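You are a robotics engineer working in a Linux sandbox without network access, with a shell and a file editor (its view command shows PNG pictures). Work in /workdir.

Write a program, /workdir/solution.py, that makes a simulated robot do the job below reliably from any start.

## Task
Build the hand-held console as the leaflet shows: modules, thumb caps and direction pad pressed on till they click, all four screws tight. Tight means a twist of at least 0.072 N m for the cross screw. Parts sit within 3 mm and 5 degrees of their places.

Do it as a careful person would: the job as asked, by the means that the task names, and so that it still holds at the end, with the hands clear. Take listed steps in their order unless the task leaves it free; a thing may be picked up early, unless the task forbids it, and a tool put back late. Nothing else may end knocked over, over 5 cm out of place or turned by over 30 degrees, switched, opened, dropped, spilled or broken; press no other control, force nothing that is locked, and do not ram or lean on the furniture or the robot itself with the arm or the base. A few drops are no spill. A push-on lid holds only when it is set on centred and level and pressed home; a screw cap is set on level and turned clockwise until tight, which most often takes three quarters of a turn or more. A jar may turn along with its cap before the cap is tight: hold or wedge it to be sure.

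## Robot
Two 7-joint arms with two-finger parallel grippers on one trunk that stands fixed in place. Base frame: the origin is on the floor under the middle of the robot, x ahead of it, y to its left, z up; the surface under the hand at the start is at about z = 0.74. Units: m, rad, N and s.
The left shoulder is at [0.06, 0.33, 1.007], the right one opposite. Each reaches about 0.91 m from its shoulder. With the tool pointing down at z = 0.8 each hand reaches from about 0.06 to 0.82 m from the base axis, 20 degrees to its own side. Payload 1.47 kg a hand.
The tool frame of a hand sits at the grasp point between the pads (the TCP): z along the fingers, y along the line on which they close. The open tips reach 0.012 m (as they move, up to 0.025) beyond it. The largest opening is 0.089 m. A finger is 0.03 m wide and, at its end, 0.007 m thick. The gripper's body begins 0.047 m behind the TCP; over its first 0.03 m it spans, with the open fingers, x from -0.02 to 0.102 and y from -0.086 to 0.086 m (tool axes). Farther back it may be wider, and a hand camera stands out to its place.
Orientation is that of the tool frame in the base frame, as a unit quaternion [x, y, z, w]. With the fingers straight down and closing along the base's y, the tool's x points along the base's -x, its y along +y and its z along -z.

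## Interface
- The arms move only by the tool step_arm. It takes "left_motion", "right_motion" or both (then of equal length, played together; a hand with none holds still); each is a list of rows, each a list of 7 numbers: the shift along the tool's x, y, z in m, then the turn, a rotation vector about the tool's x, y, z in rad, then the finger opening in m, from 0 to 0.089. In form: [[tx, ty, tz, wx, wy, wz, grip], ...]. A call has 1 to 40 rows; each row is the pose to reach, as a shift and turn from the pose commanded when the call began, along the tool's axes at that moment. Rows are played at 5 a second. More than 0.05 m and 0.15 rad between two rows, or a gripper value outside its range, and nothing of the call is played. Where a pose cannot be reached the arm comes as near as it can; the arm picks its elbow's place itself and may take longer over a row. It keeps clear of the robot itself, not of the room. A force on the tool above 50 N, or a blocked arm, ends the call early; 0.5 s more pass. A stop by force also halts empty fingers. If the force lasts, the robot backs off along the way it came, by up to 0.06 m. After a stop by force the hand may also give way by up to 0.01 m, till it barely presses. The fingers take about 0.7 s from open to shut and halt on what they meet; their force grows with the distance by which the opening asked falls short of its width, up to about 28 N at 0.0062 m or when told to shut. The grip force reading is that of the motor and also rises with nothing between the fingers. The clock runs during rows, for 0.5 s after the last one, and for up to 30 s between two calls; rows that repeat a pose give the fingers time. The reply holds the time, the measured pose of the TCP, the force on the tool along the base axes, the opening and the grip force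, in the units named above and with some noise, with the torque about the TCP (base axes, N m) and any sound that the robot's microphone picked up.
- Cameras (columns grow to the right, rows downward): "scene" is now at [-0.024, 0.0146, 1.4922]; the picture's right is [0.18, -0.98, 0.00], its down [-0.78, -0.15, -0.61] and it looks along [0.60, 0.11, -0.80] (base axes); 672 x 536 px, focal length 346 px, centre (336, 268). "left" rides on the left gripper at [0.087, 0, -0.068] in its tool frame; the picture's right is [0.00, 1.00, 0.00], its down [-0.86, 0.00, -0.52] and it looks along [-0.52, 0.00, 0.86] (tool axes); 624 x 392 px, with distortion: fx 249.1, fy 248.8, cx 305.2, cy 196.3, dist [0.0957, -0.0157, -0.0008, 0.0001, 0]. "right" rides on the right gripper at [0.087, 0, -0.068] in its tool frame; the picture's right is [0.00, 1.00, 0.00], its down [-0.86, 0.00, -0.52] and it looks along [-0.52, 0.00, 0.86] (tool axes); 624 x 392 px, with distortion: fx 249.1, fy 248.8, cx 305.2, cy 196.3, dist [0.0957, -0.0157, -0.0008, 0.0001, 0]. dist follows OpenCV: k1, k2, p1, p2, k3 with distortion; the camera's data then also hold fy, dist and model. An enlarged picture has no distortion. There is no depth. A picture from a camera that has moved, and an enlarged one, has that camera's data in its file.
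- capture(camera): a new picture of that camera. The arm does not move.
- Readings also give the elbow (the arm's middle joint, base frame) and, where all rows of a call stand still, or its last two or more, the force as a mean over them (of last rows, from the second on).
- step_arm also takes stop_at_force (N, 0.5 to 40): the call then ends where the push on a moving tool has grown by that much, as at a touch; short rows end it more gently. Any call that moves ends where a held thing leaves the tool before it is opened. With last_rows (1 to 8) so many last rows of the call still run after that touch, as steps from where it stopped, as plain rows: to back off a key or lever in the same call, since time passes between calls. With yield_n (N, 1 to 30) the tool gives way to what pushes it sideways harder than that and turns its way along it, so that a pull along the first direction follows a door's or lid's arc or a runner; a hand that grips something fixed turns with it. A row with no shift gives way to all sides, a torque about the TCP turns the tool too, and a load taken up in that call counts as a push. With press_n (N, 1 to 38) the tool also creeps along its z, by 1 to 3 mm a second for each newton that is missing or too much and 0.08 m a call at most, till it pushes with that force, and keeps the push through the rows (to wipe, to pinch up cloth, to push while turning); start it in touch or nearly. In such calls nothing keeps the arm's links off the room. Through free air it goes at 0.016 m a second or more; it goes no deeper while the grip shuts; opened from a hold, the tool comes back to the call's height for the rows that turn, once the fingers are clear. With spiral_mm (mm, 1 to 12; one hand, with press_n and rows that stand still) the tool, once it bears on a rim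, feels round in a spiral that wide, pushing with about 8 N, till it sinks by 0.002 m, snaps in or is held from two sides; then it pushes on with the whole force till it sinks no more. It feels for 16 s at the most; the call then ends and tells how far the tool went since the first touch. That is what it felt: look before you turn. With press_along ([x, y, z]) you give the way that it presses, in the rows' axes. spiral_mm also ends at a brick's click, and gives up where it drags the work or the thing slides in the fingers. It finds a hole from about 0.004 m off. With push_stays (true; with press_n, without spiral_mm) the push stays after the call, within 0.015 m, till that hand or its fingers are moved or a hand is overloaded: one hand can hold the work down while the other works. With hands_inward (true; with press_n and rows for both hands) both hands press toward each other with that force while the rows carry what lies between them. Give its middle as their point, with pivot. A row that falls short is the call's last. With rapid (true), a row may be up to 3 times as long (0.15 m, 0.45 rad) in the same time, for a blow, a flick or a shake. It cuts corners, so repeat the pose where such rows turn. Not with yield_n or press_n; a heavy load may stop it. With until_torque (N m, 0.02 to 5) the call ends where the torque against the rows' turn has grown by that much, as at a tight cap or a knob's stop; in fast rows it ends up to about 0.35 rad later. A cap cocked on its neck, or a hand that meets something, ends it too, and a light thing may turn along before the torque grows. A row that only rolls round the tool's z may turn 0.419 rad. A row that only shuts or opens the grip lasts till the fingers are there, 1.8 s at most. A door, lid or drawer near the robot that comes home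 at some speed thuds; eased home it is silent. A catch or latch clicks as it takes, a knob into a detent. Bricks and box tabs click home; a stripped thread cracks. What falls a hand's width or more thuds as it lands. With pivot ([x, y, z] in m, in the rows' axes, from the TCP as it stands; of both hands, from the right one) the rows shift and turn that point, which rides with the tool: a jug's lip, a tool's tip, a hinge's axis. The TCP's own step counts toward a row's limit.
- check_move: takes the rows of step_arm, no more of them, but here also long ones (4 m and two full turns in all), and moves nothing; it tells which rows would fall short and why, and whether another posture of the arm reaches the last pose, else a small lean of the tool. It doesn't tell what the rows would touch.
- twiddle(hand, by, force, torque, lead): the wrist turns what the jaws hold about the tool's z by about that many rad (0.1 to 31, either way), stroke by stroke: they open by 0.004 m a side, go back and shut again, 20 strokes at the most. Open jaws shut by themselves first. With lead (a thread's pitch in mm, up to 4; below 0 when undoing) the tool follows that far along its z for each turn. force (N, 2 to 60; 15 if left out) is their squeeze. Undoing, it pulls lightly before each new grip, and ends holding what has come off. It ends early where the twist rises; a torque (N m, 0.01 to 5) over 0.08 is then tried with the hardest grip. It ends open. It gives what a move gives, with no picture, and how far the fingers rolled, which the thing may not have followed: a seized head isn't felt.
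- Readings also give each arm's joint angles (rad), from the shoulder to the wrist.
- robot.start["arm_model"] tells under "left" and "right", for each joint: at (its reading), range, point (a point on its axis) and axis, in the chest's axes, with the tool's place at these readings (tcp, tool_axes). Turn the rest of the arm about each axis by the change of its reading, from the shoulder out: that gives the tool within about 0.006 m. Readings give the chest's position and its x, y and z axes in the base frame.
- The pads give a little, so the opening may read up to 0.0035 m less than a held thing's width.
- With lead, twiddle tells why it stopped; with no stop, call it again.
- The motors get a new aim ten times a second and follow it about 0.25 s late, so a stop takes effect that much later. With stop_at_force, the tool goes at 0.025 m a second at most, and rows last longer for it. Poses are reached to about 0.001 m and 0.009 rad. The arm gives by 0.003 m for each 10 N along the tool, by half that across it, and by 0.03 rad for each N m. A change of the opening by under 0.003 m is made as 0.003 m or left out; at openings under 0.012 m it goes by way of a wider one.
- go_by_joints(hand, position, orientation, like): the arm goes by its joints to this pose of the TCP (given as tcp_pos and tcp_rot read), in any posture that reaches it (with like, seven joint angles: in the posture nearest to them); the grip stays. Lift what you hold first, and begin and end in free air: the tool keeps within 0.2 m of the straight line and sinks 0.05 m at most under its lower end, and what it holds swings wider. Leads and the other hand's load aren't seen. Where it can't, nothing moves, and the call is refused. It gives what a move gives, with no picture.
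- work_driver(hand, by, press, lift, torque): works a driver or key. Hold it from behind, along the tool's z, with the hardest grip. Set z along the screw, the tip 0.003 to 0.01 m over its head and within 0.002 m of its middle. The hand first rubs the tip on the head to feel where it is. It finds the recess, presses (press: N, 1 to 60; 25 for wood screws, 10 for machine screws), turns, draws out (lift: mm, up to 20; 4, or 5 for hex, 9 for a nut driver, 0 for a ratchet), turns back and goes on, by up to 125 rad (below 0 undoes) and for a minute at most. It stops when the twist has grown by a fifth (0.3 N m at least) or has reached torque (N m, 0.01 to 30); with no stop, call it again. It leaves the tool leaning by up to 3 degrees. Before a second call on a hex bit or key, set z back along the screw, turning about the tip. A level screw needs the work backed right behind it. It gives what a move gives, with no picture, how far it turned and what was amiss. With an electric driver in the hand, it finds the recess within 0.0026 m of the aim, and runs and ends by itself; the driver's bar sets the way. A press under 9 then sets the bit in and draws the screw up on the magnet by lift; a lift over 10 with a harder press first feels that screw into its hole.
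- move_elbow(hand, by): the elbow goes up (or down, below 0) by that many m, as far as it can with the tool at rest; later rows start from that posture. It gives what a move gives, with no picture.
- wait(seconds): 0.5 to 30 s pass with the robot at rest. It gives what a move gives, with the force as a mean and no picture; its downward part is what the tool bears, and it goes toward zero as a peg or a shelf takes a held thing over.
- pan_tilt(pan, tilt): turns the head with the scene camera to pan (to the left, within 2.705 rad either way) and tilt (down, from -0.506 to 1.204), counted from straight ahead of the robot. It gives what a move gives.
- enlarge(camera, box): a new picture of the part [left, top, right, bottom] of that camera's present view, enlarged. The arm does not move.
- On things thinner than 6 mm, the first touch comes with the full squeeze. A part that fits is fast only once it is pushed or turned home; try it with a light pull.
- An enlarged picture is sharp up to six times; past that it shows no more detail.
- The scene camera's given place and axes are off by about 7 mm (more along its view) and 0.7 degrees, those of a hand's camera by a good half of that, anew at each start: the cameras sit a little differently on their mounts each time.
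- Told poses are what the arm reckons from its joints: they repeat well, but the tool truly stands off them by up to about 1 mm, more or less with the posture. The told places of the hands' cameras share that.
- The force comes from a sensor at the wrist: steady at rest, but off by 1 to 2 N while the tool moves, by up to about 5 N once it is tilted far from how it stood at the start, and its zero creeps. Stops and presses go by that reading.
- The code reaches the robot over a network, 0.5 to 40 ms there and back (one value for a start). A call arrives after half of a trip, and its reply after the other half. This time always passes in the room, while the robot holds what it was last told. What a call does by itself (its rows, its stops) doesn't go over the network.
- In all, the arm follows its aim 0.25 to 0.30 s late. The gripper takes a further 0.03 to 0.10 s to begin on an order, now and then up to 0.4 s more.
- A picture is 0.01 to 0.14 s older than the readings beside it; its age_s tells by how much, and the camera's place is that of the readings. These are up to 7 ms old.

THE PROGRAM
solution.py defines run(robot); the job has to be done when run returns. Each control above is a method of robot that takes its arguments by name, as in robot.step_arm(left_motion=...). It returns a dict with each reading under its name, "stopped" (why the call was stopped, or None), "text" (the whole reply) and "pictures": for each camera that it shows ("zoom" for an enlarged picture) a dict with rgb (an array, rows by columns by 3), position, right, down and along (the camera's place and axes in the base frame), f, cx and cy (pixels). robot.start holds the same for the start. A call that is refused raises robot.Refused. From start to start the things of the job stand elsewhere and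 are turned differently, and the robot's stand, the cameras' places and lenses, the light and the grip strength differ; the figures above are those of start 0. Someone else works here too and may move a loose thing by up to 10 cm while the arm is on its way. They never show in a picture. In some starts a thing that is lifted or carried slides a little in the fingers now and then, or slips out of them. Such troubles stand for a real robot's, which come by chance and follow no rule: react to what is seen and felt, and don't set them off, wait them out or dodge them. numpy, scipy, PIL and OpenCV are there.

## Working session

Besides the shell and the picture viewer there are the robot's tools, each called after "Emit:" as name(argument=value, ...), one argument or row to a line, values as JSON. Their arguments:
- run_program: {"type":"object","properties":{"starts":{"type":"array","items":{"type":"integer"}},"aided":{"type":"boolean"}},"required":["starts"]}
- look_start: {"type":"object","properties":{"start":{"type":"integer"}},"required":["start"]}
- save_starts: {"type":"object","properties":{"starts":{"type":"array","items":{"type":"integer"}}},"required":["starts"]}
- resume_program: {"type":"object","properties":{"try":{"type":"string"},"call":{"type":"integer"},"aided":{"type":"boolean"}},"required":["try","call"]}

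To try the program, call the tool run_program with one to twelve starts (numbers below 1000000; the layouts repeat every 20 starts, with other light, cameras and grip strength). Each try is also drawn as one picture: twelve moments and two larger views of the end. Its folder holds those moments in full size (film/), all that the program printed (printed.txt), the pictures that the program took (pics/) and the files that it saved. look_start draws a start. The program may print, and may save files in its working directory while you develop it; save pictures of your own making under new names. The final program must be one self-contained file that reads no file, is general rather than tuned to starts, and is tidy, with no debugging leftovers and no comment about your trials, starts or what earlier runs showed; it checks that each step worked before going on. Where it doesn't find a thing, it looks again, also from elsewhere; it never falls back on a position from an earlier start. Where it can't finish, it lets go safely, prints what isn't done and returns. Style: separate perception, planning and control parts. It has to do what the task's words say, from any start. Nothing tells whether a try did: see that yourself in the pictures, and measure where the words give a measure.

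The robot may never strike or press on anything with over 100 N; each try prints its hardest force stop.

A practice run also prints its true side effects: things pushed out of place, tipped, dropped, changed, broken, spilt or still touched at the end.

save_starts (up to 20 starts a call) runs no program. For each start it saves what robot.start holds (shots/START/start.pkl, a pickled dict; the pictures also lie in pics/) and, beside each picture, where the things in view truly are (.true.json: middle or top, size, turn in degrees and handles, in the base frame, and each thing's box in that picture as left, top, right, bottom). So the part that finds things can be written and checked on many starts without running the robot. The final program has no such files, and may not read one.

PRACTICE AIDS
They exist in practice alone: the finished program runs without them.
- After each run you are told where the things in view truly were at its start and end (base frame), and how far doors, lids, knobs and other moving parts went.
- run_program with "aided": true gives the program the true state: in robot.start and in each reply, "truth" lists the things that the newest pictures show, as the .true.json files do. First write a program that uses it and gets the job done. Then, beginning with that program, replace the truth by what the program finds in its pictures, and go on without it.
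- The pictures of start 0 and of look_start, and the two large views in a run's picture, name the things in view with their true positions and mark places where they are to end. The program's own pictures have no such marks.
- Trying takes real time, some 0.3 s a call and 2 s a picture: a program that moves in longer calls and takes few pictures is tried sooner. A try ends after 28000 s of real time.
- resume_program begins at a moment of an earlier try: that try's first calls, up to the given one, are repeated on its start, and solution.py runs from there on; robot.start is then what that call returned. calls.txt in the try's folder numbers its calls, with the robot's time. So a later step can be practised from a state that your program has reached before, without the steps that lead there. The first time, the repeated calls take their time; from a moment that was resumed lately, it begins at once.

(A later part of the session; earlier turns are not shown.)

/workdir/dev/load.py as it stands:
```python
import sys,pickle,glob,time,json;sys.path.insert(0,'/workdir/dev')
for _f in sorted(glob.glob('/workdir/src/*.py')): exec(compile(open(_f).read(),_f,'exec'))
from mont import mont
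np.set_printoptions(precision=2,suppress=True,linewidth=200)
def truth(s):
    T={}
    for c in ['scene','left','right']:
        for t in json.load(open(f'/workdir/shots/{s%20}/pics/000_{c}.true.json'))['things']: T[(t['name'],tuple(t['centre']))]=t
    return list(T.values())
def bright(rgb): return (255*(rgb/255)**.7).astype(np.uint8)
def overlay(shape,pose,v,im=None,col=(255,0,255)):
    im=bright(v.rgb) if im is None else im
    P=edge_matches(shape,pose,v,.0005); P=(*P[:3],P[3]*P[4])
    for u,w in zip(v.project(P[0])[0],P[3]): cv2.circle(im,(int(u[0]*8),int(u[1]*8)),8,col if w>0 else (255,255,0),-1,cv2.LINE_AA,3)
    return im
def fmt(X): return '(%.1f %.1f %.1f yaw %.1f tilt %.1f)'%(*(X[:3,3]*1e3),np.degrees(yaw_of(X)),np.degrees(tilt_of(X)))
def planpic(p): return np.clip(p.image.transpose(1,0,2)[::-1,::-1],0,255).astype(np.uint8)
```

View /workdir/runs/069_start53/film.png

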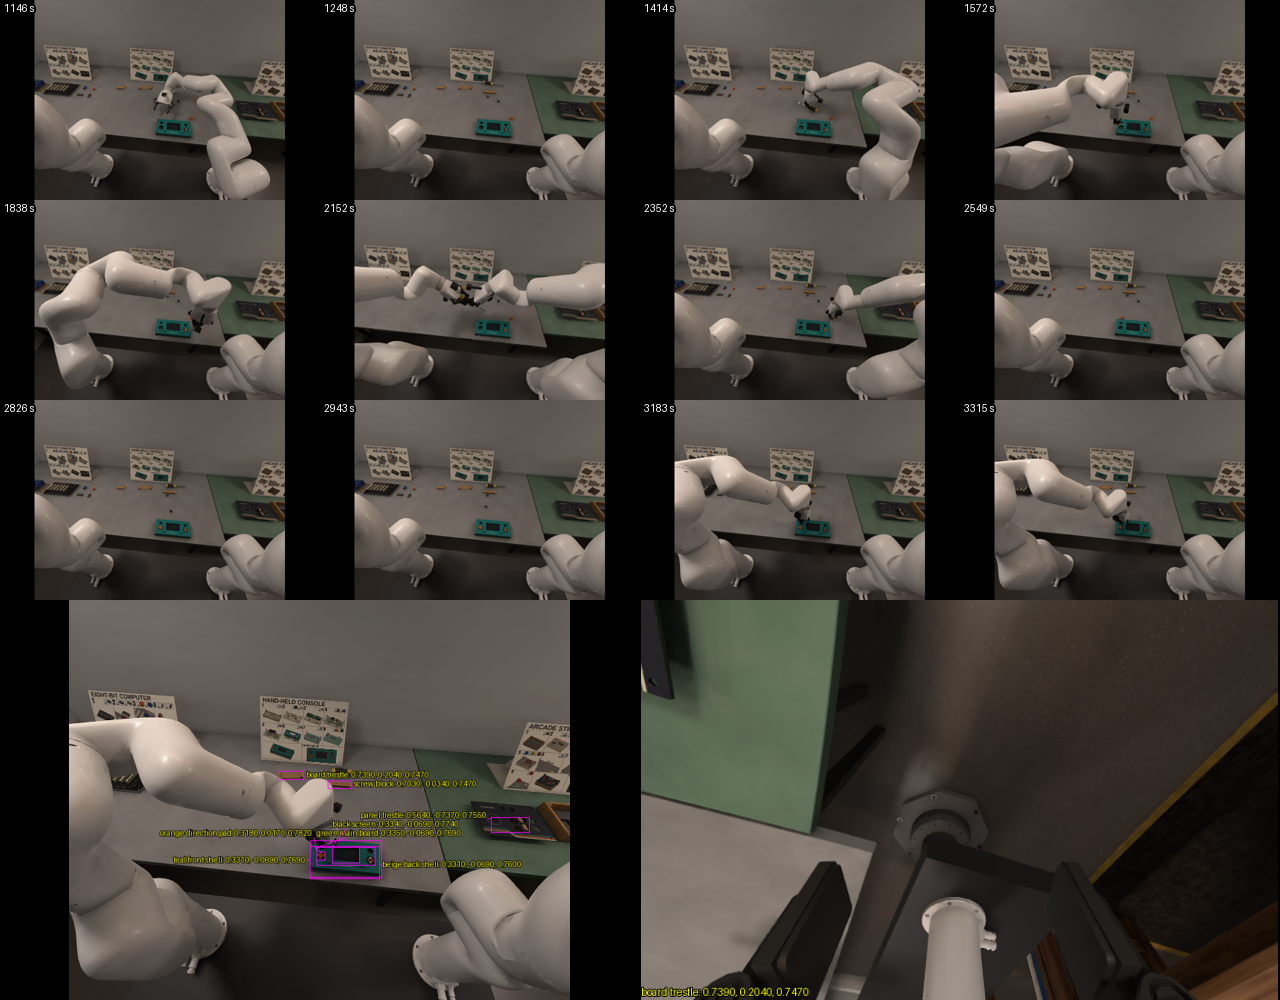

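```bash
cd /workdir; ./ln 069 1190 1232 230; python3 dev/fv.py 069 2076 2085
```

```text
 #2056 t3030 go_b r [0.89 0.08 -0.05 2.44 -1.09 0.56 1.29] p [411.8 -28.3 842.2] F [0.5 -0.3 0.3] M [20. 110. -10.] w18.8 g16 
 #2057 t3032 go_b r [0.91 -0.01 -0.04 2.56 -2.1 0.27 2.21] p [340.7 13.5 840.2] F [1.2 0. 0.5] M [-50. 200. 50.] w18.8 g16 
DROP thumb cap (362.0 26.6 812.8 yaw 42.4 tilt 43.0) in console (-94.5 31.8 73.6 yaw 131.9 tilt 42.8)
 #2058 t3033 step r 2x[0 48.8] p [341. 13.8 840.5] F [0.9 0. 0.] M [-30. 130. 30.] w48.9 g0 
setback: the thumb cap slipped out of the fingers
> take_stock [1667s]
> clear_hands [1667s]
 #2059 t3034 step r 2x[0 56.9] p [341. 13.7 840.5] F [0.8 0.1 0.4] M [-50. 150. 20.] w56.8 g0 
 #2060 t3036 step r 5x[0. 0. -12. 0. 0. 0. 56.9] p [334.2 8.8 849.1] F [0.5 0.2 0.4] M [-60. 110. 0.] w56.8 g0 
> find_console [1667s]
 #2061 t3039 go_b r [0.97 -0.13 0.02 2.5 -0.74 0.83 0.28] p [351. -52.5 884.2] F [0.4 0.1 0.7] M [-10. 120. -40.] w56.8 g0 
 #2062 t3041 go_b r [0.79 -0.11 -0.03 2.34 -0.16 1.02 -0.85] p [358.5 -82. 901.6] F [0.6 -0.2 -0.1] M [0. 110. -30.] w56.8 g0 
 #2063 t3043 go_b r [0.45 -0.18 -0.03 2.39 0.41 1.07 -2.06] p [367. -112.3 919.2] F [0.7 0.2 -0.2] M [-40. 130. 20.] w56.8 g0 
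 #2064 t3044 step r 2x[0 89.] p [367. -112.3 919.2] F [0.8 0. -0.2] M [-10. 130. 20.] w88.8 g0 
 track front shell [2065, 2066] (331.2 -68.0 752.7 yaw -89.5 tilt 0.1) q0.80 s319 moved [-0.05 -0.01 -0.2 0.17 2.58 -0.15]
> install thumb cap [1671s]
> recheck_seat thumb cap [1671s]
 #2067 t3047 go_b r [0.76 -0.16 0.08 2.47 -0.1 0.83 -0.24] p [332. -52.6 886.4] F [0.5 -0.1 0.2] M [0. 100. -20.] w88.8 g0 
 #2068 t3050 go_b r [0.9 -0.11 0.13 2.61 -0.62 0.47 1.4] p [297.2 8. 851.] F [0.8 -0.3 0.1] M [10. 130. 10.] w88.8 g0 
 #2069 t3051 step r 1x[5.46 -0.14 -13.81 0.18 0.09 -0.34 89.] p [296.9 7.8 866.2] F [0.3 -0.3 0.4] M [10. 90. 0.] w88.8 g0 
 #2072 t3052 step r 3x[-69.13 0.12 0.19 1.37 -0.82 -0.93 89.] p [233.7 -3.5 840.8] F [0.5 -0.2 0.5] M [0. 120. 0.] w88.8 g0 
 track front shell [2070, 2071, 2073, 2074] (330.8 -67.7 752.8 yaw -89.5 tilt 0.3) q0.86 s193 moved [-0.28 -0.37 0.13 0.8 4.29 0.79]
 seated_fit thumb cap [2070, 2071, 2073, 2074] (352.2 18.8 774.5 yaw -89.5 tilt 0.6) q0.38 s45 moved [-0.44 -0.81 -0.69 8.93 0.97 0.01]
seated thumb cap [-0.44 -0.81 -0.69 8.93 0.97 0.01] 0.38
> bring thumb cap [1676s]
> fetch thumb cap [1676s]
> find thumb cap [1676s]
> inspect_fallen thumb cap (362.0 26.6 812.8 yaw 42.4 tilt 43.0) [1676s]
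> inspect_rolled thumb cap (362.0 26.6 812.8 yaw 42.4 tilt 43.0) [1676s]
> look_round thumb cap [1676s]
 #2075 t3054 step r 3x[77.34 -6.8 8.11 -1.74 -0.31 3.87 89.] p [306.8 16.5 861.3] F [0.8 0.2 0.4] M [-50. 140. -10.] w88.8 g0 
 #2078 t3055 step r 3x[-30.22 -55.17 -0.39 -1.36 -2.35 -3.19 89.] p [269.2 66.3 850.3] F [0.5 -0.5 0.1] M [50. 90. 20.] w88.8 g0 
 #2081 t3057 step r 4x[0.37 110.11 0.74 1.13 -0.57 0.83 89.] p [288.7 -42.9 850.1] F [0.2 -0.2 0.] M [-20. 70. -20.] w88.8 g0 
 recognise_tumbled thumb cap [2076, 2077, 2079, 2080, 2082, 2083] (360.1 24.6 785.9 yaw -108.8 tilt 59.6) q0.43 s132 rating 0.43 moved 
> inspect_tumbled thumb cap [1686s]
> look_round thumb cap [1686s]
 #2084 t3064 step r 3x[33.73 -47.75 -25.15 -0.79 1.74 6.99 89.] p [302.2 8.6 885.3] F [-0.2 0.2 0.4] M [-60. 30. -10.] w88.8 g0 
 #2086 t3066 step r 3x[-30.26 -55.14 0.77 -3.42 -2.18 3.61 89.] p [266.1 58.6 873.9] F [0.4 0.1 0.4] M [-30. 100. -10.] w88.8 g0 
 #2088 t3067 step r 4x[-0.03 109.92 -0.43 -0.57 0.03 -0.27 89.] p [283.2 -50.6 874.4] F [0.4 0.1 0.1] M [-40. 90. -10.] w88.8 g0 
 recognise_tumbled thumb cap [2085, 2087, 2089] (360.3 26.4 786.9 yaw -107.1 tilt 82.9) q0.54 s93 rating 0.54 moved 
> inspect_rolled thumb cap (358.1 18.5 789.7 yaw 0.0) [1693s]
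> look_over_bench [1693s]
 #2090 t3071 go_b r [0.87 -0.95 -0.03 2.97 -0.42 1.09 1.29] p [262. -209.5 907.2] F [0.6 0. 0.4] M [-20. 110. -20.] w88.8 g0 
```

```bash
cd /workdir; cat src/d_survey.py
```

```text
# ======================================================================== perception: finding things

BENCH_LOW, BENCH_HIGH = (0.18, -0.56), (0.98, 0.74)
STEEL_CLARITY = 0.7
LEVEL, TILTED, ASKEW = 0.01, 0.06, 0.25
STEEL_BACKED = (SPEAKER, BATTERY, SCREW)
BANDS = {BATTERY: -26 * MM, LYING_DRIVER: 12 * MM}


def tinted(colours, tint):
    """Which colours, given as shares of the bench's colour, go with a part's tint."""
    red, green, blue = np.moveaxis(colours, -1, 0)
    brightest, dimmest = colours.max(axis=-1), colours.min(axis=-1)
    grey = brightest < 1.22 * dimmest
    return {
        "pale": grey & (blue < 0.985 * green) & (green > 0.8),
        "green": (green > 1.18 * red) & (green > 1.08 * blue),
        "teal": (green > 1.18 * red) & (blue > 1.18 * red) & (green > 0.9 * blue),
        "blue": (blue > 1.2 * red) & (blue > 1.12 * green),
        "red": (red > 1.3 * green) & (green < 1.16 * blue),
        "orange": (red > 1.2 * green) & (green > 1.08 * blue),
        "yellow": (red > 1.25 * blue) & (green > 1.2 * blue) & (red < 1.25 * green),
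        "dark": (brightest < 1.3 * dimmest) & (green < 0.86),
        "metal": grey,
    }[tint]


def tint_share(shape, pose, views, bench_colours):
    """The share of the part's top, or of its coloured band, that shows the colour expected of it."""
    steps = np.linspace(-0.42, 0.42, 9)
    spots = np.array([(x, y, 0) for x in steps for y in steps]) * shape.size
    if shape in BANDS:
        spots[:, 0] = BANDS[shape] + 0.005 * spots[:, 0] / shape.size[0]
    x, y, hx, hy, _, top, is_round = shape.solids.T
    away = np.abs(spots[:, None, :2] - np.c_[x, y])
    over = np.where(is_round > 0, np.linalg.norm(away, axis=2) < 0.9 * hx, (away < np.c_[hx, hy]).all(axis=2))
    spots[:, 2] = (over * top).max(axis=1)
    shares, tint = [], "metal" if shape in STEEL_BACKED and pose[2, 2] < 0.2 else shape.tint
    for view, bench in zip(views, bench_colours):
        pixels = view.project(apply(pose, spots[over.any(axis=1)]))[0]
        pixels = pixels[view.inside(pixels) & ~view.masked(pixels)]
        if len(pixels):
            shares.append(tinted(view.sample(pixels[:, None])[:, 0] / bench, tint))
    return float(np.concatenate(shares).mean()) if shares else 0.0


def enclosed(mask):
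    """The mask with its holes filled."""
    outlines, _ = cv2.findContours(mask.astype(np.uint8), cv2.RETR_EXTERNAL, cv2.CHAIN_APPROX_SIMPLE)
    return cv2.drawContours(np.zeros(mask.shape, np.uint8), outlines, -1, 1, cv2.FILLED) > 0


def bench_colour(view):
    """The commonest colour among the plain, nearly grey parts of a picture."""
    pixels = view.image[::6, ::6].reshape(-1, 3)
    grey = pixels[(pixels.max(axis=1) < 1.25 * pixels.min(axis=1)) & (pixels[:, 1] > 0.75 * np.median(pixels[:, 1]))]
    return np.median(grey if len(grey) else pixels, axis=0)


def rate(shape, result, views):
    """How much a fit looks like the part, from 0 to 1."""
    colour = tint_share(shape, result.pose, views, [bench_colour(view) for view in views])
    return result.quality * float(np.clip(0.3 + colour / 0.5, 0, 1))


def yaws_for(shape, step):
    if shape.period == 0:
        return np.zeros(1)
    return np.linspace(0, shape.period, int(np.ceil(shape.period * shape.radius / (1.5 * step))), endpoint=False)


def leaning_of(shape):
    """How far from level the part may have been laid out."""
    return ASKEW if shape is BOARD else LEVEL


def near_level(shape, pose):
    return tilt_of(pose) < (0.4 if shape is BOARD else TILTED)


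def recognise(shape, views, low, high, bases, step):
    """Fits of the part with its middle between two corners, each with its rating, the best first."""
    if shape is LYING_SCREW:
        rated = [entry for base in bases for entry in recognise_screw(views, low, high, base)]
    else:
        tilts = [np.eye(4)] + [shift(z=-0.004) @ turn_x(side * 0.28) for side in (-1, 1) if shape is BOARD]
        places = [entry for base in bases for entry in search(shape, views, low, high, base, step, yaws_for(shape, step))]
        fits = [settle_fit(shape, place @ tilt, views, 2 * step, leaning_of(shape))
                for _, place in sorted(places, key=lambda entry: -entry[0])[:12] for tilt in tilts]
        rated = [(rate(shape, result, views), result) for result in fits]
    return sorted(rated, key=lambda entry: -entry[0])


def spots(plan, allowed, count):
    """Places of a screw's size that are full of detail and plain all round, each with a mark, the best first."""
    detail = np.linalg.norm(plan.image - cv2.GaussianBlur(plan.image, (0, 0), 0.5 * MM / plan.step + 1.1), axis=2)
    busy = np.clip((detail - 3 * np.median(detail[plan.valid])) / 6, 0, 1)
    inner, smooth = (cv2.GaussianBlur(busy, (0, 0), spread * MM / plan.step) for spread in (2.5, 1.5))
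    radius = 10 * MM / plan.step + 1.7
    ring = [np.roll(smooth, np.round(radius * np.array([np.sin(a), np.cos(a)])).astype(int), (0, 1))
            for a in np.arange(20) * np.pi / 10]
    in_sight = cv2.distanceTransform(np.pad(plan.valid, 1).astype(np.uint8), cv2.DIST_L2, 3)[1:-1, 1:-1] > radius + 1
    mark = (inner - 0.6 * np.sort(ring, axis=0)[-2] - np.mean(ring, axis=0)) * allowed * in_sight
    peaks = (mark == cv2.dilate(mark, np.ones((int(0.012 / plan.step),) * 2, np.uint8))) & (mark > 0.1)
    return [(float(mark[peaks][k]), plan.points[peaks][k]) for k in np.argsort(-mark[peaks])[:count]]


def recognise_screw(views, low, high, base):
    """Rated fits of a screw. Steel has the bench's colour, so it is first picked out as a small busy spot."""
    plan = Plan(views, low - 0.014, high + 0.014, base + 4 * MM, 0.3 * MM)
    rated = []
    for mark, point in spots(plan, True, 2) if plan.valid.any() else []:
        starts = search(LYING_SCREW, views, point[:2] - 4.5 * MM, point[:2] + 4.5 * MM, base, 0.2 * MM,
                        np.arange(48) * np.pi / 24, 4)
        fits = [settle_fit(LYING_SCREW, start, views, 0.5 * MM) for _, start in starts]
        rated += [(rate(LYING_SCREW, result, views) * min(1.0, mark / 0.35) ** 2, result) for result in fits]
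    return rated


def alike(shape, a, b):
    """Whether two poses of a part are much the same."""
    turn = a[:3, 2] @ b[:3, 2] if shape.period == 0 else (np.trace(a[:3, :3].T @ b[:3, :3]) - 1) / 2
    return turn > 0.94 and np.linalg.norm(apply(a, shape.middle) - apply(b, shape.middle)) < 0.35 * shape.radius


def look_alikes(shape, pose):
    """The turns about its own z at which the part's outline is nearly the same."""
    count = 1 if shape.period < 6 else 4 if shape is PROCESSOR else 2
    return [pose @ turn_z(2 * np.pi * k / count) for k in range(count)]


def recognise_tumbled(shape, looks, low, high, layers, admits, blockers):
    """Rated fits, the best first, of a part that may lie any way up in a pose that the scene `admits`.

    Its lowest point is in one of the layers, each a floor and a height over it.
    """
    def ranked(starts):
        fits = [settle_fit(shape, start, views, 0.75 * step, ASKEW, blockers) for start in starts]
        return [(rate(shape, result, views) * min(1.0, 2 * result.weakest / (result.quality + 1e-6)), result)
                for result in fits if admits(shape, result.pose, 2 * MM)]

    def best_first(rated):
        return sorted(rated, key=lambda entry: -entry[0] * np.sqrt(entry[1].support))
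    views, small = sum(looks, []), shape.radius < 0.04
    step = shape.radius / (14 if small else 30)
    rated = []
    for floor, height in layers:
        places = Plan(views, low, high, floor + height / 3, step)
        if shape not in STEEL_BACKED and shape not in BANDS:
            tint = tinted(places.image / np.median([bench_colour(view) for view in views], axis=0), shape.tint)
            places.valid &= cv2.blur(tint.astype(np.float32), (int(shape.radius / step),) * 2) > 0.15
        starts = []
        for pose in search_tumbled(shape, looks, places, floor, height, np.pi if small else 0.55) if places.valid.any() else []:
            if len(starts) < 24 and not any(alike(shape, pose, start) for start in starts) and admits(shape, pose, 3 * step):
                starts.append(pose)
        rated += ranked(starts)
    sides = [np.eye(4)] + [shift(*shape.middle) @ turn_x(np.pi) @ shift(*-shape.middle)] * small
    twins = [twin for _, result in best_first(rated)[:3] for side in sides for twin in look_alikes(shape, result.pose @ side)]
    return best_first(rated + ranked(twins))


def settle_fit(shape, pose, views, doubt, leaning=LEVEL, blockers=()):
    """Fits a part that lies about `doubt` from the given pose."""
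    rise = 0.006 if leaning > 0.05 else 0.0012
    swing = 1e-4 if shape.period == 0 else 2 * doubt / shape.radius
    spread = [2 * doubt, 2 * doubt, rise, leaning, leaning, swing]
    pixel = min(np.linalg.norm(view.eye - pose[:3, 3]) / view.focal for view in views)
    last = max(0.4 * MM, 1.5 * pixel)
    reaches = np.geomspace(max(doubt, last) * (2 if leaning > 0.05 else 1), last, 6 if leaning > 0.05 else 4)
    if not isinstance(shape, Lying):
        return fit(shape, pose, views, spread, reaches, blockers)
    spread = [rise, 2 * doubt, 2 * doubt, min(swing, 0.2), leaning, 1e-4]
    result = max((fit(shape.body, pose @ shift(x * MM, y * MM) @ shape.own, views, spread, reaches, blockers)
                  for x, y in ((0, 0), (0.5, 0), (-0.5, 0), (0, 0.5), (0, -0.5))), key=lambda r: r.quality)
    if leaning > 0.05 or tilt_of(pose) > TILTED:
        result.pose = result.pose @ inverse(shape.own)
    else:
        middle, axis = result.pose[:3, 3], result.pose[:3, 2]
        result.pose = flat(middle[0], middle[1], middle[2] - shape.own[2, 3], np.arctan2(axis[1], axis[0]))
    result.quality /= STEEL_CLARITY if shape is LYING_SCREW else 1
    return result


def track(shape, pose, views, doubt, blockers=(), rises=(0.0,)):
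    """Fits a level part whose place is known to within `doubt` and whose turn is about known."""
    step = max(0.4 * MM, doubt / 12)
    swing = 0 if shape.period == 0 else min(0.3, doubt / shape.radius)
    yaws = yaw_of(pose) + np.linspace(-swing, swing, 2 * int(swing * shape.radius / (2 * step)) + 1)
    found = [entry for rise in rises
             for entry in search(shape, views, pose[:2, 3] - doubt, pose[:2, 3] + doubt, pose[2, 3] + rise, step, yaws, 2)]
    starts = [pose] + [start for _, start in sorted(found, key=lambda entry: -entry[0])[:3]]
    fits = [settle_fit(shape, start, views, 2 * step, blockers=blockers) for start in starts]
    return max(fits, key=lambda result: result.quality)


def best_turn(shape, pose, views, wide, doubt):
    """The best fit among the turns at which the part looks nearly the same, with its rating.

    Colours are judged in the `wide` views, which also show the bench.
    """
    fits = [settle_fit(shape, turned, views, doubt, leaning_of(shape)) for turned in look_alikes(shape, pose)]
    return max(((rate(shape, result, wide), result) for result in fits), key=lambda entry: entry[0])


def held_fit(shape, hold, tool, views):
    """Fits a part that is held about as `hold` says; it may have slid or swung between the pads.

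    A screw is too small to show how far off it is, so it is taken to lie as deep in the fingers as before.
    """
    def best_of(held, moves, depth, lean, reach):
        spread = [0.002, 0.002, depth, lean, lean, 1e-4 if shape.period == 0 else 0.05]
        reaches = [r * MM for r in (4, 2.5, 1.5, 0.8, 0.5, 0.3) if r <= reach]
        return max((fit(shape, tool @ move @ held, views, spread, reaches) for move in moves), key=lambda r: r.quality)
    shape, own = shape.body, shape.own
    large = shape in (BACK, BOARD, SCREEN, FRONT)
    enough, gain, depth, reach = (0.85, 0.02, 3 * MM, 4) if large else (0.72, 0.08, 1.5 * MM, 2.5)
    pads = shift(z=0.02)
    nudges = [shift(x * MM, y * MM) for x, y in ((0, 0), (1.2, 0), (-1.2, 0), (0, 0.8), (0, -0.8))]
    swings = [turn_y(pitch) for pitch in (0, 0.1, -0.1)]
    swings += [turn(angle) for turn in (turn_x, turn_y) for angle in (0.045, -0.045) if large]
    slides = [shift(x * MM, 0, z * MM) @ pads @ swing @ inverse(pads)
              for x in (0, 3, -3, 6, -6) for z in (0, 3) for swing in swings]
    held = hold @ own
    best = best_of(held, nudges, 0.4 * MM, 0.03, 2.5)
    while best.quality < enough:
        result = best_of(held, slides, depth, 0.06, reach)
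        if result.quality < best.quality + gain:
            break
        best, held = result, inverse(tool) @ result.pose
    if shape is SCREW:
        sight = unit(best.pose[:3, 3] - views[0].eye)
        best.pose[:3, 3] -= sight * (tool[:3, 2] @ (best.pose - tool @ hold @ own)[:3, 3]) / (tool[:3, 2] @ sight)
    best.pose = best.pose @ inverse(own)
    return best


def seated_fit(shape, seat, views, blockers, slack):
    """Fits a part that ought to be in its seat, or up to `slack` over it; a screw may stand a little askew there."""
    leaning, swing = 0.08 if shape is SCREW else 0.03, 1e-4 if shape.period == 0 else 0.05
    starts = ([shift(z=z) for z in np.arange(0, slack, 1.5 * MM)]
              + [shift(x * MM, y * MM) for x, y in ((1.5, 0), (-1.5, 0), (0, 1.5), (0, -1.5))])
    return max((fit(shape, seat @ start, views, [0.003, 0.003, 0.001, leaning, leaning, swing],
                    np.array([2, 1.2, 0.7, 0.4]) * MM, blockers) for start in starts), key=lambda result: result.quality)


def tip_contrast(pose, views):
    """How much darker the screwdriver's black tip looks than the steel behind it, from -1 to 1."""
    contrasts = []
    for view in views:
        facing = spun(pose, view.eye - pose[:3, 3])
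        pixels = view.project(apply(facing, np.array([[(2.8 * np.cos(a), 2.8 * np.sin(a), z) for a in (-0.7, 0, 0.7)]
                                                      for z in (-93, -90.5, -85, -81)]) * MM))[0]
        if view.inside(pixels).all():
            black, steel = view.sample(pixels).max(axis=2).reshape(2, -1).mean(axis=1)
            contrasts.append((steel - black) / (steel + black))
    return float(np.mean(contrasts)) if contrasts else 0.0


def blade_fit(pose, views, doubt, swinging):
    """Fits the screwdriver by its blade, seen from behind. It is either shifted, or swung about its handle."""
    pivot = shift(z=0.07)
    play = doubt + 1.5 * MM
    spread = [play, play, 0.3 * MM] + [play / 0.17 if swinging else 0.002] * 2 + [1e-4]
    starts = [pose @ (pivot @ turn_y(-x / 0.17) @ turn_x(y / 0.17) @ inverse(pivot) if swinging else shift(x, y))
              for x in np.arange(-doubt, doubt + 1e-6, 1.5 * MM) for y in (0, -2.5 * MM, 2.5 * MM)]
    fits = [fit(BLADE, start, views, spread, np.array([1.5, 1, 0.6, 0.4]) * MM) for start in starts]
    tip = shift(z=DRIVER_TIP)
    return max(fits, key=lambda result: result.quality + 2 * tip_contrast(result.pose, views)
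               - 20 * np.linalg.norm((result.pose @ tip - pose @ tip)[:3, 3]))


def bounds(shape, pose, margin):
    """The corners of a box round the part."""
    signs = np.array(list(itertools.product((-0.5, 0.5), (-0.5, 0.5), (0, 1))))
    return apply(pose, signs * (shape.size + [2 * margin, 2 * margin, 0]))


def square_round(pose, reach):
    return pose[:3, 3] + reach * np.array([(1, 1, 0), (1, -1, 0), (-1, 1, 0), (-1, -1, 0)])


class Clutter:
    """What lies round a part, from close pictures: sharp edges and colours that are not its own."""

    def __init__(self, views, shape, pose, height):
        reach = shape.radius + 0.03
        self.plan = plan = Plan(views, pose[:2, 3] - reach, pose[:2, 3] + reach, height + 0.004, 0.5 * MM)
        detail = np.linalg.norm(plan.image - cv2.GaussianBlur(plan.image, (0, 0), 1.5), axis=2)
        colours = plan.image / np.median([bench_colour(view) for view in views], axis=0)
        seen = cv2.erode(plan.valid.astype(np.uint8), disc(9)) > 0
        busy = (detail > max(5.0, 4.5 * np.median(detail[seen]))) | (colours.max(axis=2) > 1.3 * colours.min(axis=2))
        busy &= seen & ~plan.covered_by(shape, pose, 2.5 * MM)
        self.busy = cv2.morphologyEx(busy.astype(np.uint8), cv2.MORPH_CLOSE, disc(9))

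    def share(self, points):
        return float(self.busy[self.plan.cells(points)].mean())


class Found:
    """A loose part where it was seen, with what lies round it."""

    def __init__(self, shape, pose, clutter=None):
        self.shape, self.pose, self.clutter = shape, pose, clutter


class Survey:
    """The bench from above: where it is bare, where the leaflet stands and where parts may lie."""

    def __init__(self, views, height, low=BENCH_LOW, high=BENCH_HIGH, step=1.2 * MM):
        self.views, self.height = views, height
        self.plan = plan = Plan(views, low, high, height + 0.004, step)
        xx, yy, _ = plan.tensor()
        edge = np.sqrt(xx + yy)
        colours = plan.image / np.median([bench_colour(view) for view in views], axis=0)
        odd = (colours.max(axis=2) > 1.2 * colours.min(axis=2)) | (colours[..., 1] < 0.66)
        busy = (edge > max(3.2, 5 * np.median(edge[plan.valid]))) | odd | ~plan.valid
        busy = cv2.morphologyEx(busy.astype(np.uint8), cv2.MORPH_CLOSE, disc(0.009 / step))
        _, labels, stats, _ = cv2.connectedComponentsWithStats(1 - busy, connectivity=4)
        self.bare = labels == 1 + np.argmax(stats[1:, cv2.CC_STAT_AREA]) if len(stats) > 1 else labels < 0
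        self.colours = colours
        self.spare = self.room()

    def leaflet(self):
        found = search(LEAFLET, self.views, (0.68, -0.25), (0.96, 0.4), self.height, 2 * MM,
                       np.radians(np.arange(-4, 4.1, 0.5)), 1)
        return found[0][1] if found and found[0][0] > 0.25 else None

    def front_edge(self):
        middle = np.abs(self.plan.points[:, 0, 1]) < 0.2
        return float(self.plan.points[0, np.argmax(self.bare[middle].mean(axis=0) > 0.5), 0])

    def covered_by(self, shape, pose, margin):
        return self.plan.covered_by(shape, pose, margin)

    def apartness(self, shape, pose):
        """The share of bare bench in a band round the part."""
        band = self.covered_by(shape, pose, 11 * MM) & ~self.covered_by(shape, pose, 6 * MM)
        return float(self.bare[band].mean()) if band.any() else 0.0

    def room(self, without=(), with_parts=(), margin=6 * MM):
        """For each cell the distance to the nearest thing, leaving some parts out and adding others."""
        bare = self.bare.copy()
        for shape, pose in without:
            bare |= self.covered_by(shape, pose, margin)
        for shape, pose in with_parts:
            bare &= ~self.covered_by(shape, pose, 0)
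        return cv2.distanceTransform(bare.astype(np.uint8), cv2.DIST_L2, 5) * self.plan.step

    def newcomers(self, shape, room):
        """Places where something of about the part's size lies on what was bare bench, by an earlier map of the room."""
        fresh = (~self.bare & self.plan.valid & (room > 4 * MM)).astype(np.uint8)
        _, _, stats, middles = cv2.connectedComponentsWithStats(cv2.morphologyEx(fresh, cv2.MORPH_OPEN, disc(5)))
        misfit = np.abs(np.log(stats[1:, cv2.CC_STAT_AREA] * self.plan.step ** 2 / np.prod(shape.size[:2])))
        return [flat(*(self.plan.low + self.plan.step * middles[1 + k]), self.height, 0)
                for k in np.argsort(misfit) if misfit[k] < 1.8]

    def windows(self, shape, allowed):
        """Boxes in which the part's middle may lie."""
        step = self.plan.step
        narrow = shape.size[:2].min()
        filled = cv2.erode((~self.bare & self.plan.valid).astype(np.uint8), disc(0.55 * narrow / step)) > 0
        tint = (tinted(self.colours, shape.tint) & ~self.bare).astype(np.float32)
        around = int(2 * shape.radius * (1 if shape in BANDS else 0.5) / step) | 1
        share = cv2.blur(tint, (around, around))
        likely = filled & allowed & (share > (0.02 if shape in BANDS else 0.12))
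        if shape is SCREEN:
            likely &= ~enclosed(tinted(self.colours, FRONT.tint))
        if shape is LYING_DRIVER:
            likely = allowed & (cv2.morphologyEx(tint, cv2.MORPH_OPEN, disc(0.013 / step)) > 0)
        _, _, stats, _ = cv2.connectedComponentsWithStats(likely.astype(np.uint8))
        boxes = [(self.plan.low + step * (s[:2] - 5), self.plan.low + step * (s[:2] + s[2:4] + 5)) for s in stats[1:]]
        return [b for b in boxes if np.prod(b[1] - b[0]) < max(0.012, 12 * shape.size[0] * shape.size[1])]

    def specks(self, allowed):
        """Small grey spots full of edges, as a screw is, the likeliest first."""
        step = self.plan.step
        coloured = (self.colours.max(axis=2) > 1.25 * self.colours.min(axis=2)) & self.plan.valid
        dark = cv2.blur(self.colours[..., 1], (7, 7)) < 0.74
        grey = cv2.dilate((coloured | dark).astype(np.uint8), disc(0.009 / step)) == 0
        return [(mark, flat(*point[:2], self.height, 0)) for mark, point in spots(self.plan, allowed & grey, 8)]

    def candidates(self, shape, allowed):
        """Poses at which the part seems to lie, each with its rating, the best first."""
        if shape is LYING_SCREW:
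            return self.specks(allowed)
        step = float(np.clip(shape.radius / 45, 0.8 * MM, 2.5 * MM))
        rated = []
        for low, high in self.windows(shape, allowed):
            views = [view for view in self.views if view.inside(view.project(
                np.array([(x, y, self.height) for x in np.linspace(low[0], high[0], 3) + [-shape.radius, 0, shape.radius]
                          for y in np.linspace(low[1], high[1], 3) + [-shape.radius, 0, shape.radius]]))[0]).any()]
            if views:
                rated += recognise(shape, views, low, high, self.height + shape.rests, step)
        kept = []
        for rating, result in sorted(rated, key=lambda entry: -entry[0]):
            if rating > 0.25 and all(apart(result.pose, pose) > 0.4 * shape.size[:2].min() for _, pose in kept):
                kept.append((rating * min(1.0, 0.55 + 0.6 * self.apartness(shape, result.pose)), result.pose))
        return sorted(kept, key=lambda entry: -entry[0])
```

View /workdir/pics/m.png

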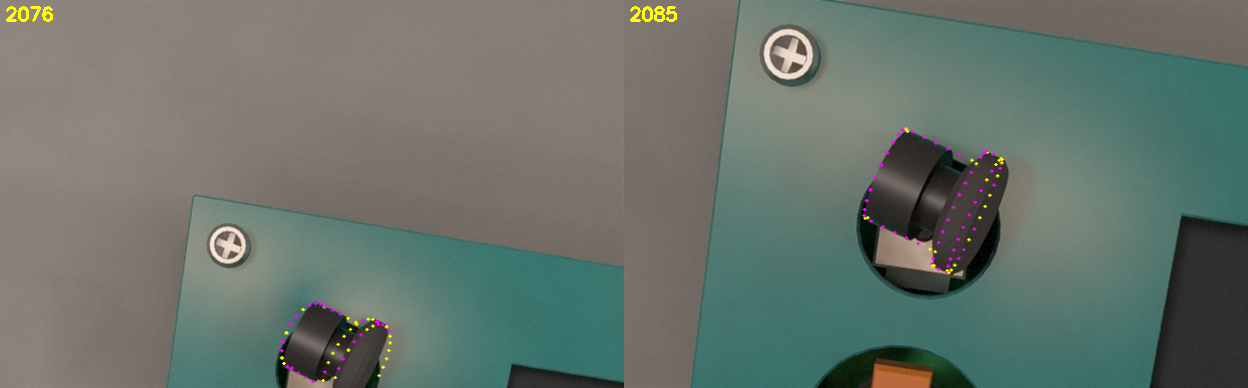

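```bash
cd /workdir; cat dev/tum.py; cat dev/off.py; grep -n "CAP" src/b_models.py src/e_planning.py | head -30; sed -n '/^class Console/,/^class Planner/p' src/e_planning.py
```

```text
exec(open('/workdir/dev/off.py').read())
def views_n(F,views,ns):
    out=[]
    for n in ns:
        e=last_with(F,n)[-1]; out+=[v for v in views(e) if v.n==n][:1]
    return out
def test(run,sh,c,doubt,looks,floor=0.7395,height=0.045,admits=lambda s,p,t: True,blockers=()):
    F,views=load_fits(run); looks=[views_n(F,views,l) for l in looks]
    t=time.time(); c=np.array(c)
    R=recognise_tumbled(sh,looks,c-doubt,c+doubt,[(floor,height)],admits,blockers)
    print(run,sh.name,'%.1fs'%(time.time()-t))
    seen=[]
    for r,f in R:
        if len(seen)<5 and not any(alike(sh,f.pose,p) for p in seen):
            seen.append(f.pose); print('  ',round(r,2),round(f.quality,2),round(f.support),'score %.1f'%(r*f.support**.5),fmt(f.pose))
    return [overlay(sh,R[0][1].pose,l[0]) for l in looks]
if __name__=='__main__':
    ims=test('059_start25',PROCESSOR,(.5028,.0627),.035,[[388,389],[391,392]])
    ims+=test('059_start46',AMPLIFIER,(.366,.1354),.06,[[449,450],[452,453]])
    ims+=test('059_start40',SCREW,(.458,-.071),.008,[[568,569],[571,572]],height=.002)
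    ims+=test('058_start20',SPEAKER,(.538,.047),.04,[[183,184],[186,187]])
    mont(ims,'/workdir/pics/m.png',4,.6)
# offline: shop = load_shop('058_start38', 3)
import sys; ARG=sys.argv[1:]; sys.argv=['x']; exec(open('/workdir/dev/fv.py').read())
def load_shop(run,k):
    class U(pickle.Unpickler):
        def persistent_load(s,p):
            return None if p[0]=='robot' else SHAPES[p[1]] if p[0]=='shape' else globals()[p[1]] if p[0]=='class' else Survey([View(x,*p[2:]) for x in p[1]],BENCH)
    shop=U(open(glob.glob(f'/workdir/runs/{run}*/ck_{k}.pkl')[0],'rb')).load()[1]; shop.lookout.room.survey=shop.lookout.survey
    return shop
src/b_models.py:213:CAP = Turned(
src/e_planning.py:348:BY_THE_CAPACITORS = [Grip(-0.7, 3, 7.6, yaw, 6.9, bearing=True) for yaw in (0, np.pi)]
src/e_planning.py:353:    Step(AMPLIFIER, (33.15, 4, 15.8), BOARD, BY_THE_CAPACITORS, 6, 3.5, (0, 0, 14.4), (18, 26, 34), True),
src/e_planning.py:361:    *(Step(CAP, (x, 23, 36), FRONT, [Grip(0, 0, 10.5, 0, 19)], 9, 4, (0, 0, 15), (6, 11)) for x in (-86, 86)),
src/e_planning.py:376:    CAP: [Grip(0, 0, 6, 0, 19, edge=-9 * np.sign(lean), lean=lean) for lean in LEANS],
class Console:
    """Where the console stands and what has been fitted so far."""

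    def __init__(self):
        self.pose = None
        self.fitted = []

    def blockers(self, but=None):
        return [(shape.solids, self.pose @ seat) for shape, seat in self.fitted if shape is not but]

    def seat_of(self, part):
        return next(seat for shape, seat in self.fitted if shape is part)

    def pose_of(self, part):
        return self.pose @ self.seat_of(part)

    def gap(self, points):
        """How far the points are from the console and from all that stands out of it."""
        outline = np.array([box(0, 0, 0.24, 0.11, 0, 0.051)])
        return np.inf if self.pose is None else float(clearances(points, outline, self.pose).min())

    def beneath(self, pose, margin=0.0):
        """Whether the console stands under this place, or within the margin of it."""
        return self.gap([(*pose[:2, 3], BENCH + 0.025)]) < margin

    def clearances(self, points):
        """How far each point is from the fitted parts."""
        if self.gap(points) > 0.01:
            return np.full(len(points), 0.01)
        return np.min([np.full(len(points), 0.01)] + [clearances(points, *blocker) for blocker in self.blockers()], axis=0)

    def hides(self, part, pose, eye):
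        """The share of a loose part that the console hides from the eye."""
        if not self.beneath(pose, 0.07):
            return 0.0
        points = apply(pose, part.walls[::len(part.walls) // 40 | 1]) + 2 * MM * UP
        return float(np.any([hidden(points, eye, *blocker) for blocker in self.blockers()], axis=0).mean())

    def admits(self, part, pose, play):
        """Whether a loose part can lie at this pose: not sunk into the bench or the console, and not a fitted look-alike."""
        points, middle = apply(pose, part.walls[::len(part.walls) // 90 | 1]), apply(pose, part.middle)
        alike = [apply(self.pose @ seat, spot) for shape, seat in self.fitted
                 for spot in [shape.middle] * (shape is part.body) + BUTTON_TOPS * (shape is BOARD and part is SCREW)]
        return (all(np.linalg.norm(spot - middle) > 0.008 for spot in alike) and points[:, 2].min() > BENCH - 3 * MM - play
                and np.mean(self.clearances(points) < -play) < 0.15)

    def leaves_be(self, part, pose):
        """Whether a part at this pose lies as it was laid out: level, and on the bench or on its trestles."""
        return near_level(part, pose) and pose[2, 3] < BENCH + part.rests.max() + 5 * MM and not self.beneath(pose)

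    def remove(self, step):
        self.fitted = [(shape, seat) for shape, seat in self.fitted if not np.allclose(seat, step.seat)]

    def top_shell(self):
        return FRONT if any(shape is FRONT for shape, _ in self.fitted) else BACK

    def correct(self, part, seen_at):
        self.pose = seen_at @ inverse(self.seat_of(part))


class Way:
    """A way to move a part: by which hand and grip, from which of its like poses, to where and at what cost."""

    def __init__(self, cost=np.inf, hand=None, grip=None, start=None, goal=None):
        self.cost, self.hand, self.grip, self.start, self.goal = cost, hand, grip, start, goal


def cheapest(ways):
    return min(ways, key=lambda way: way.cost, default=Way())


class Planner:
```

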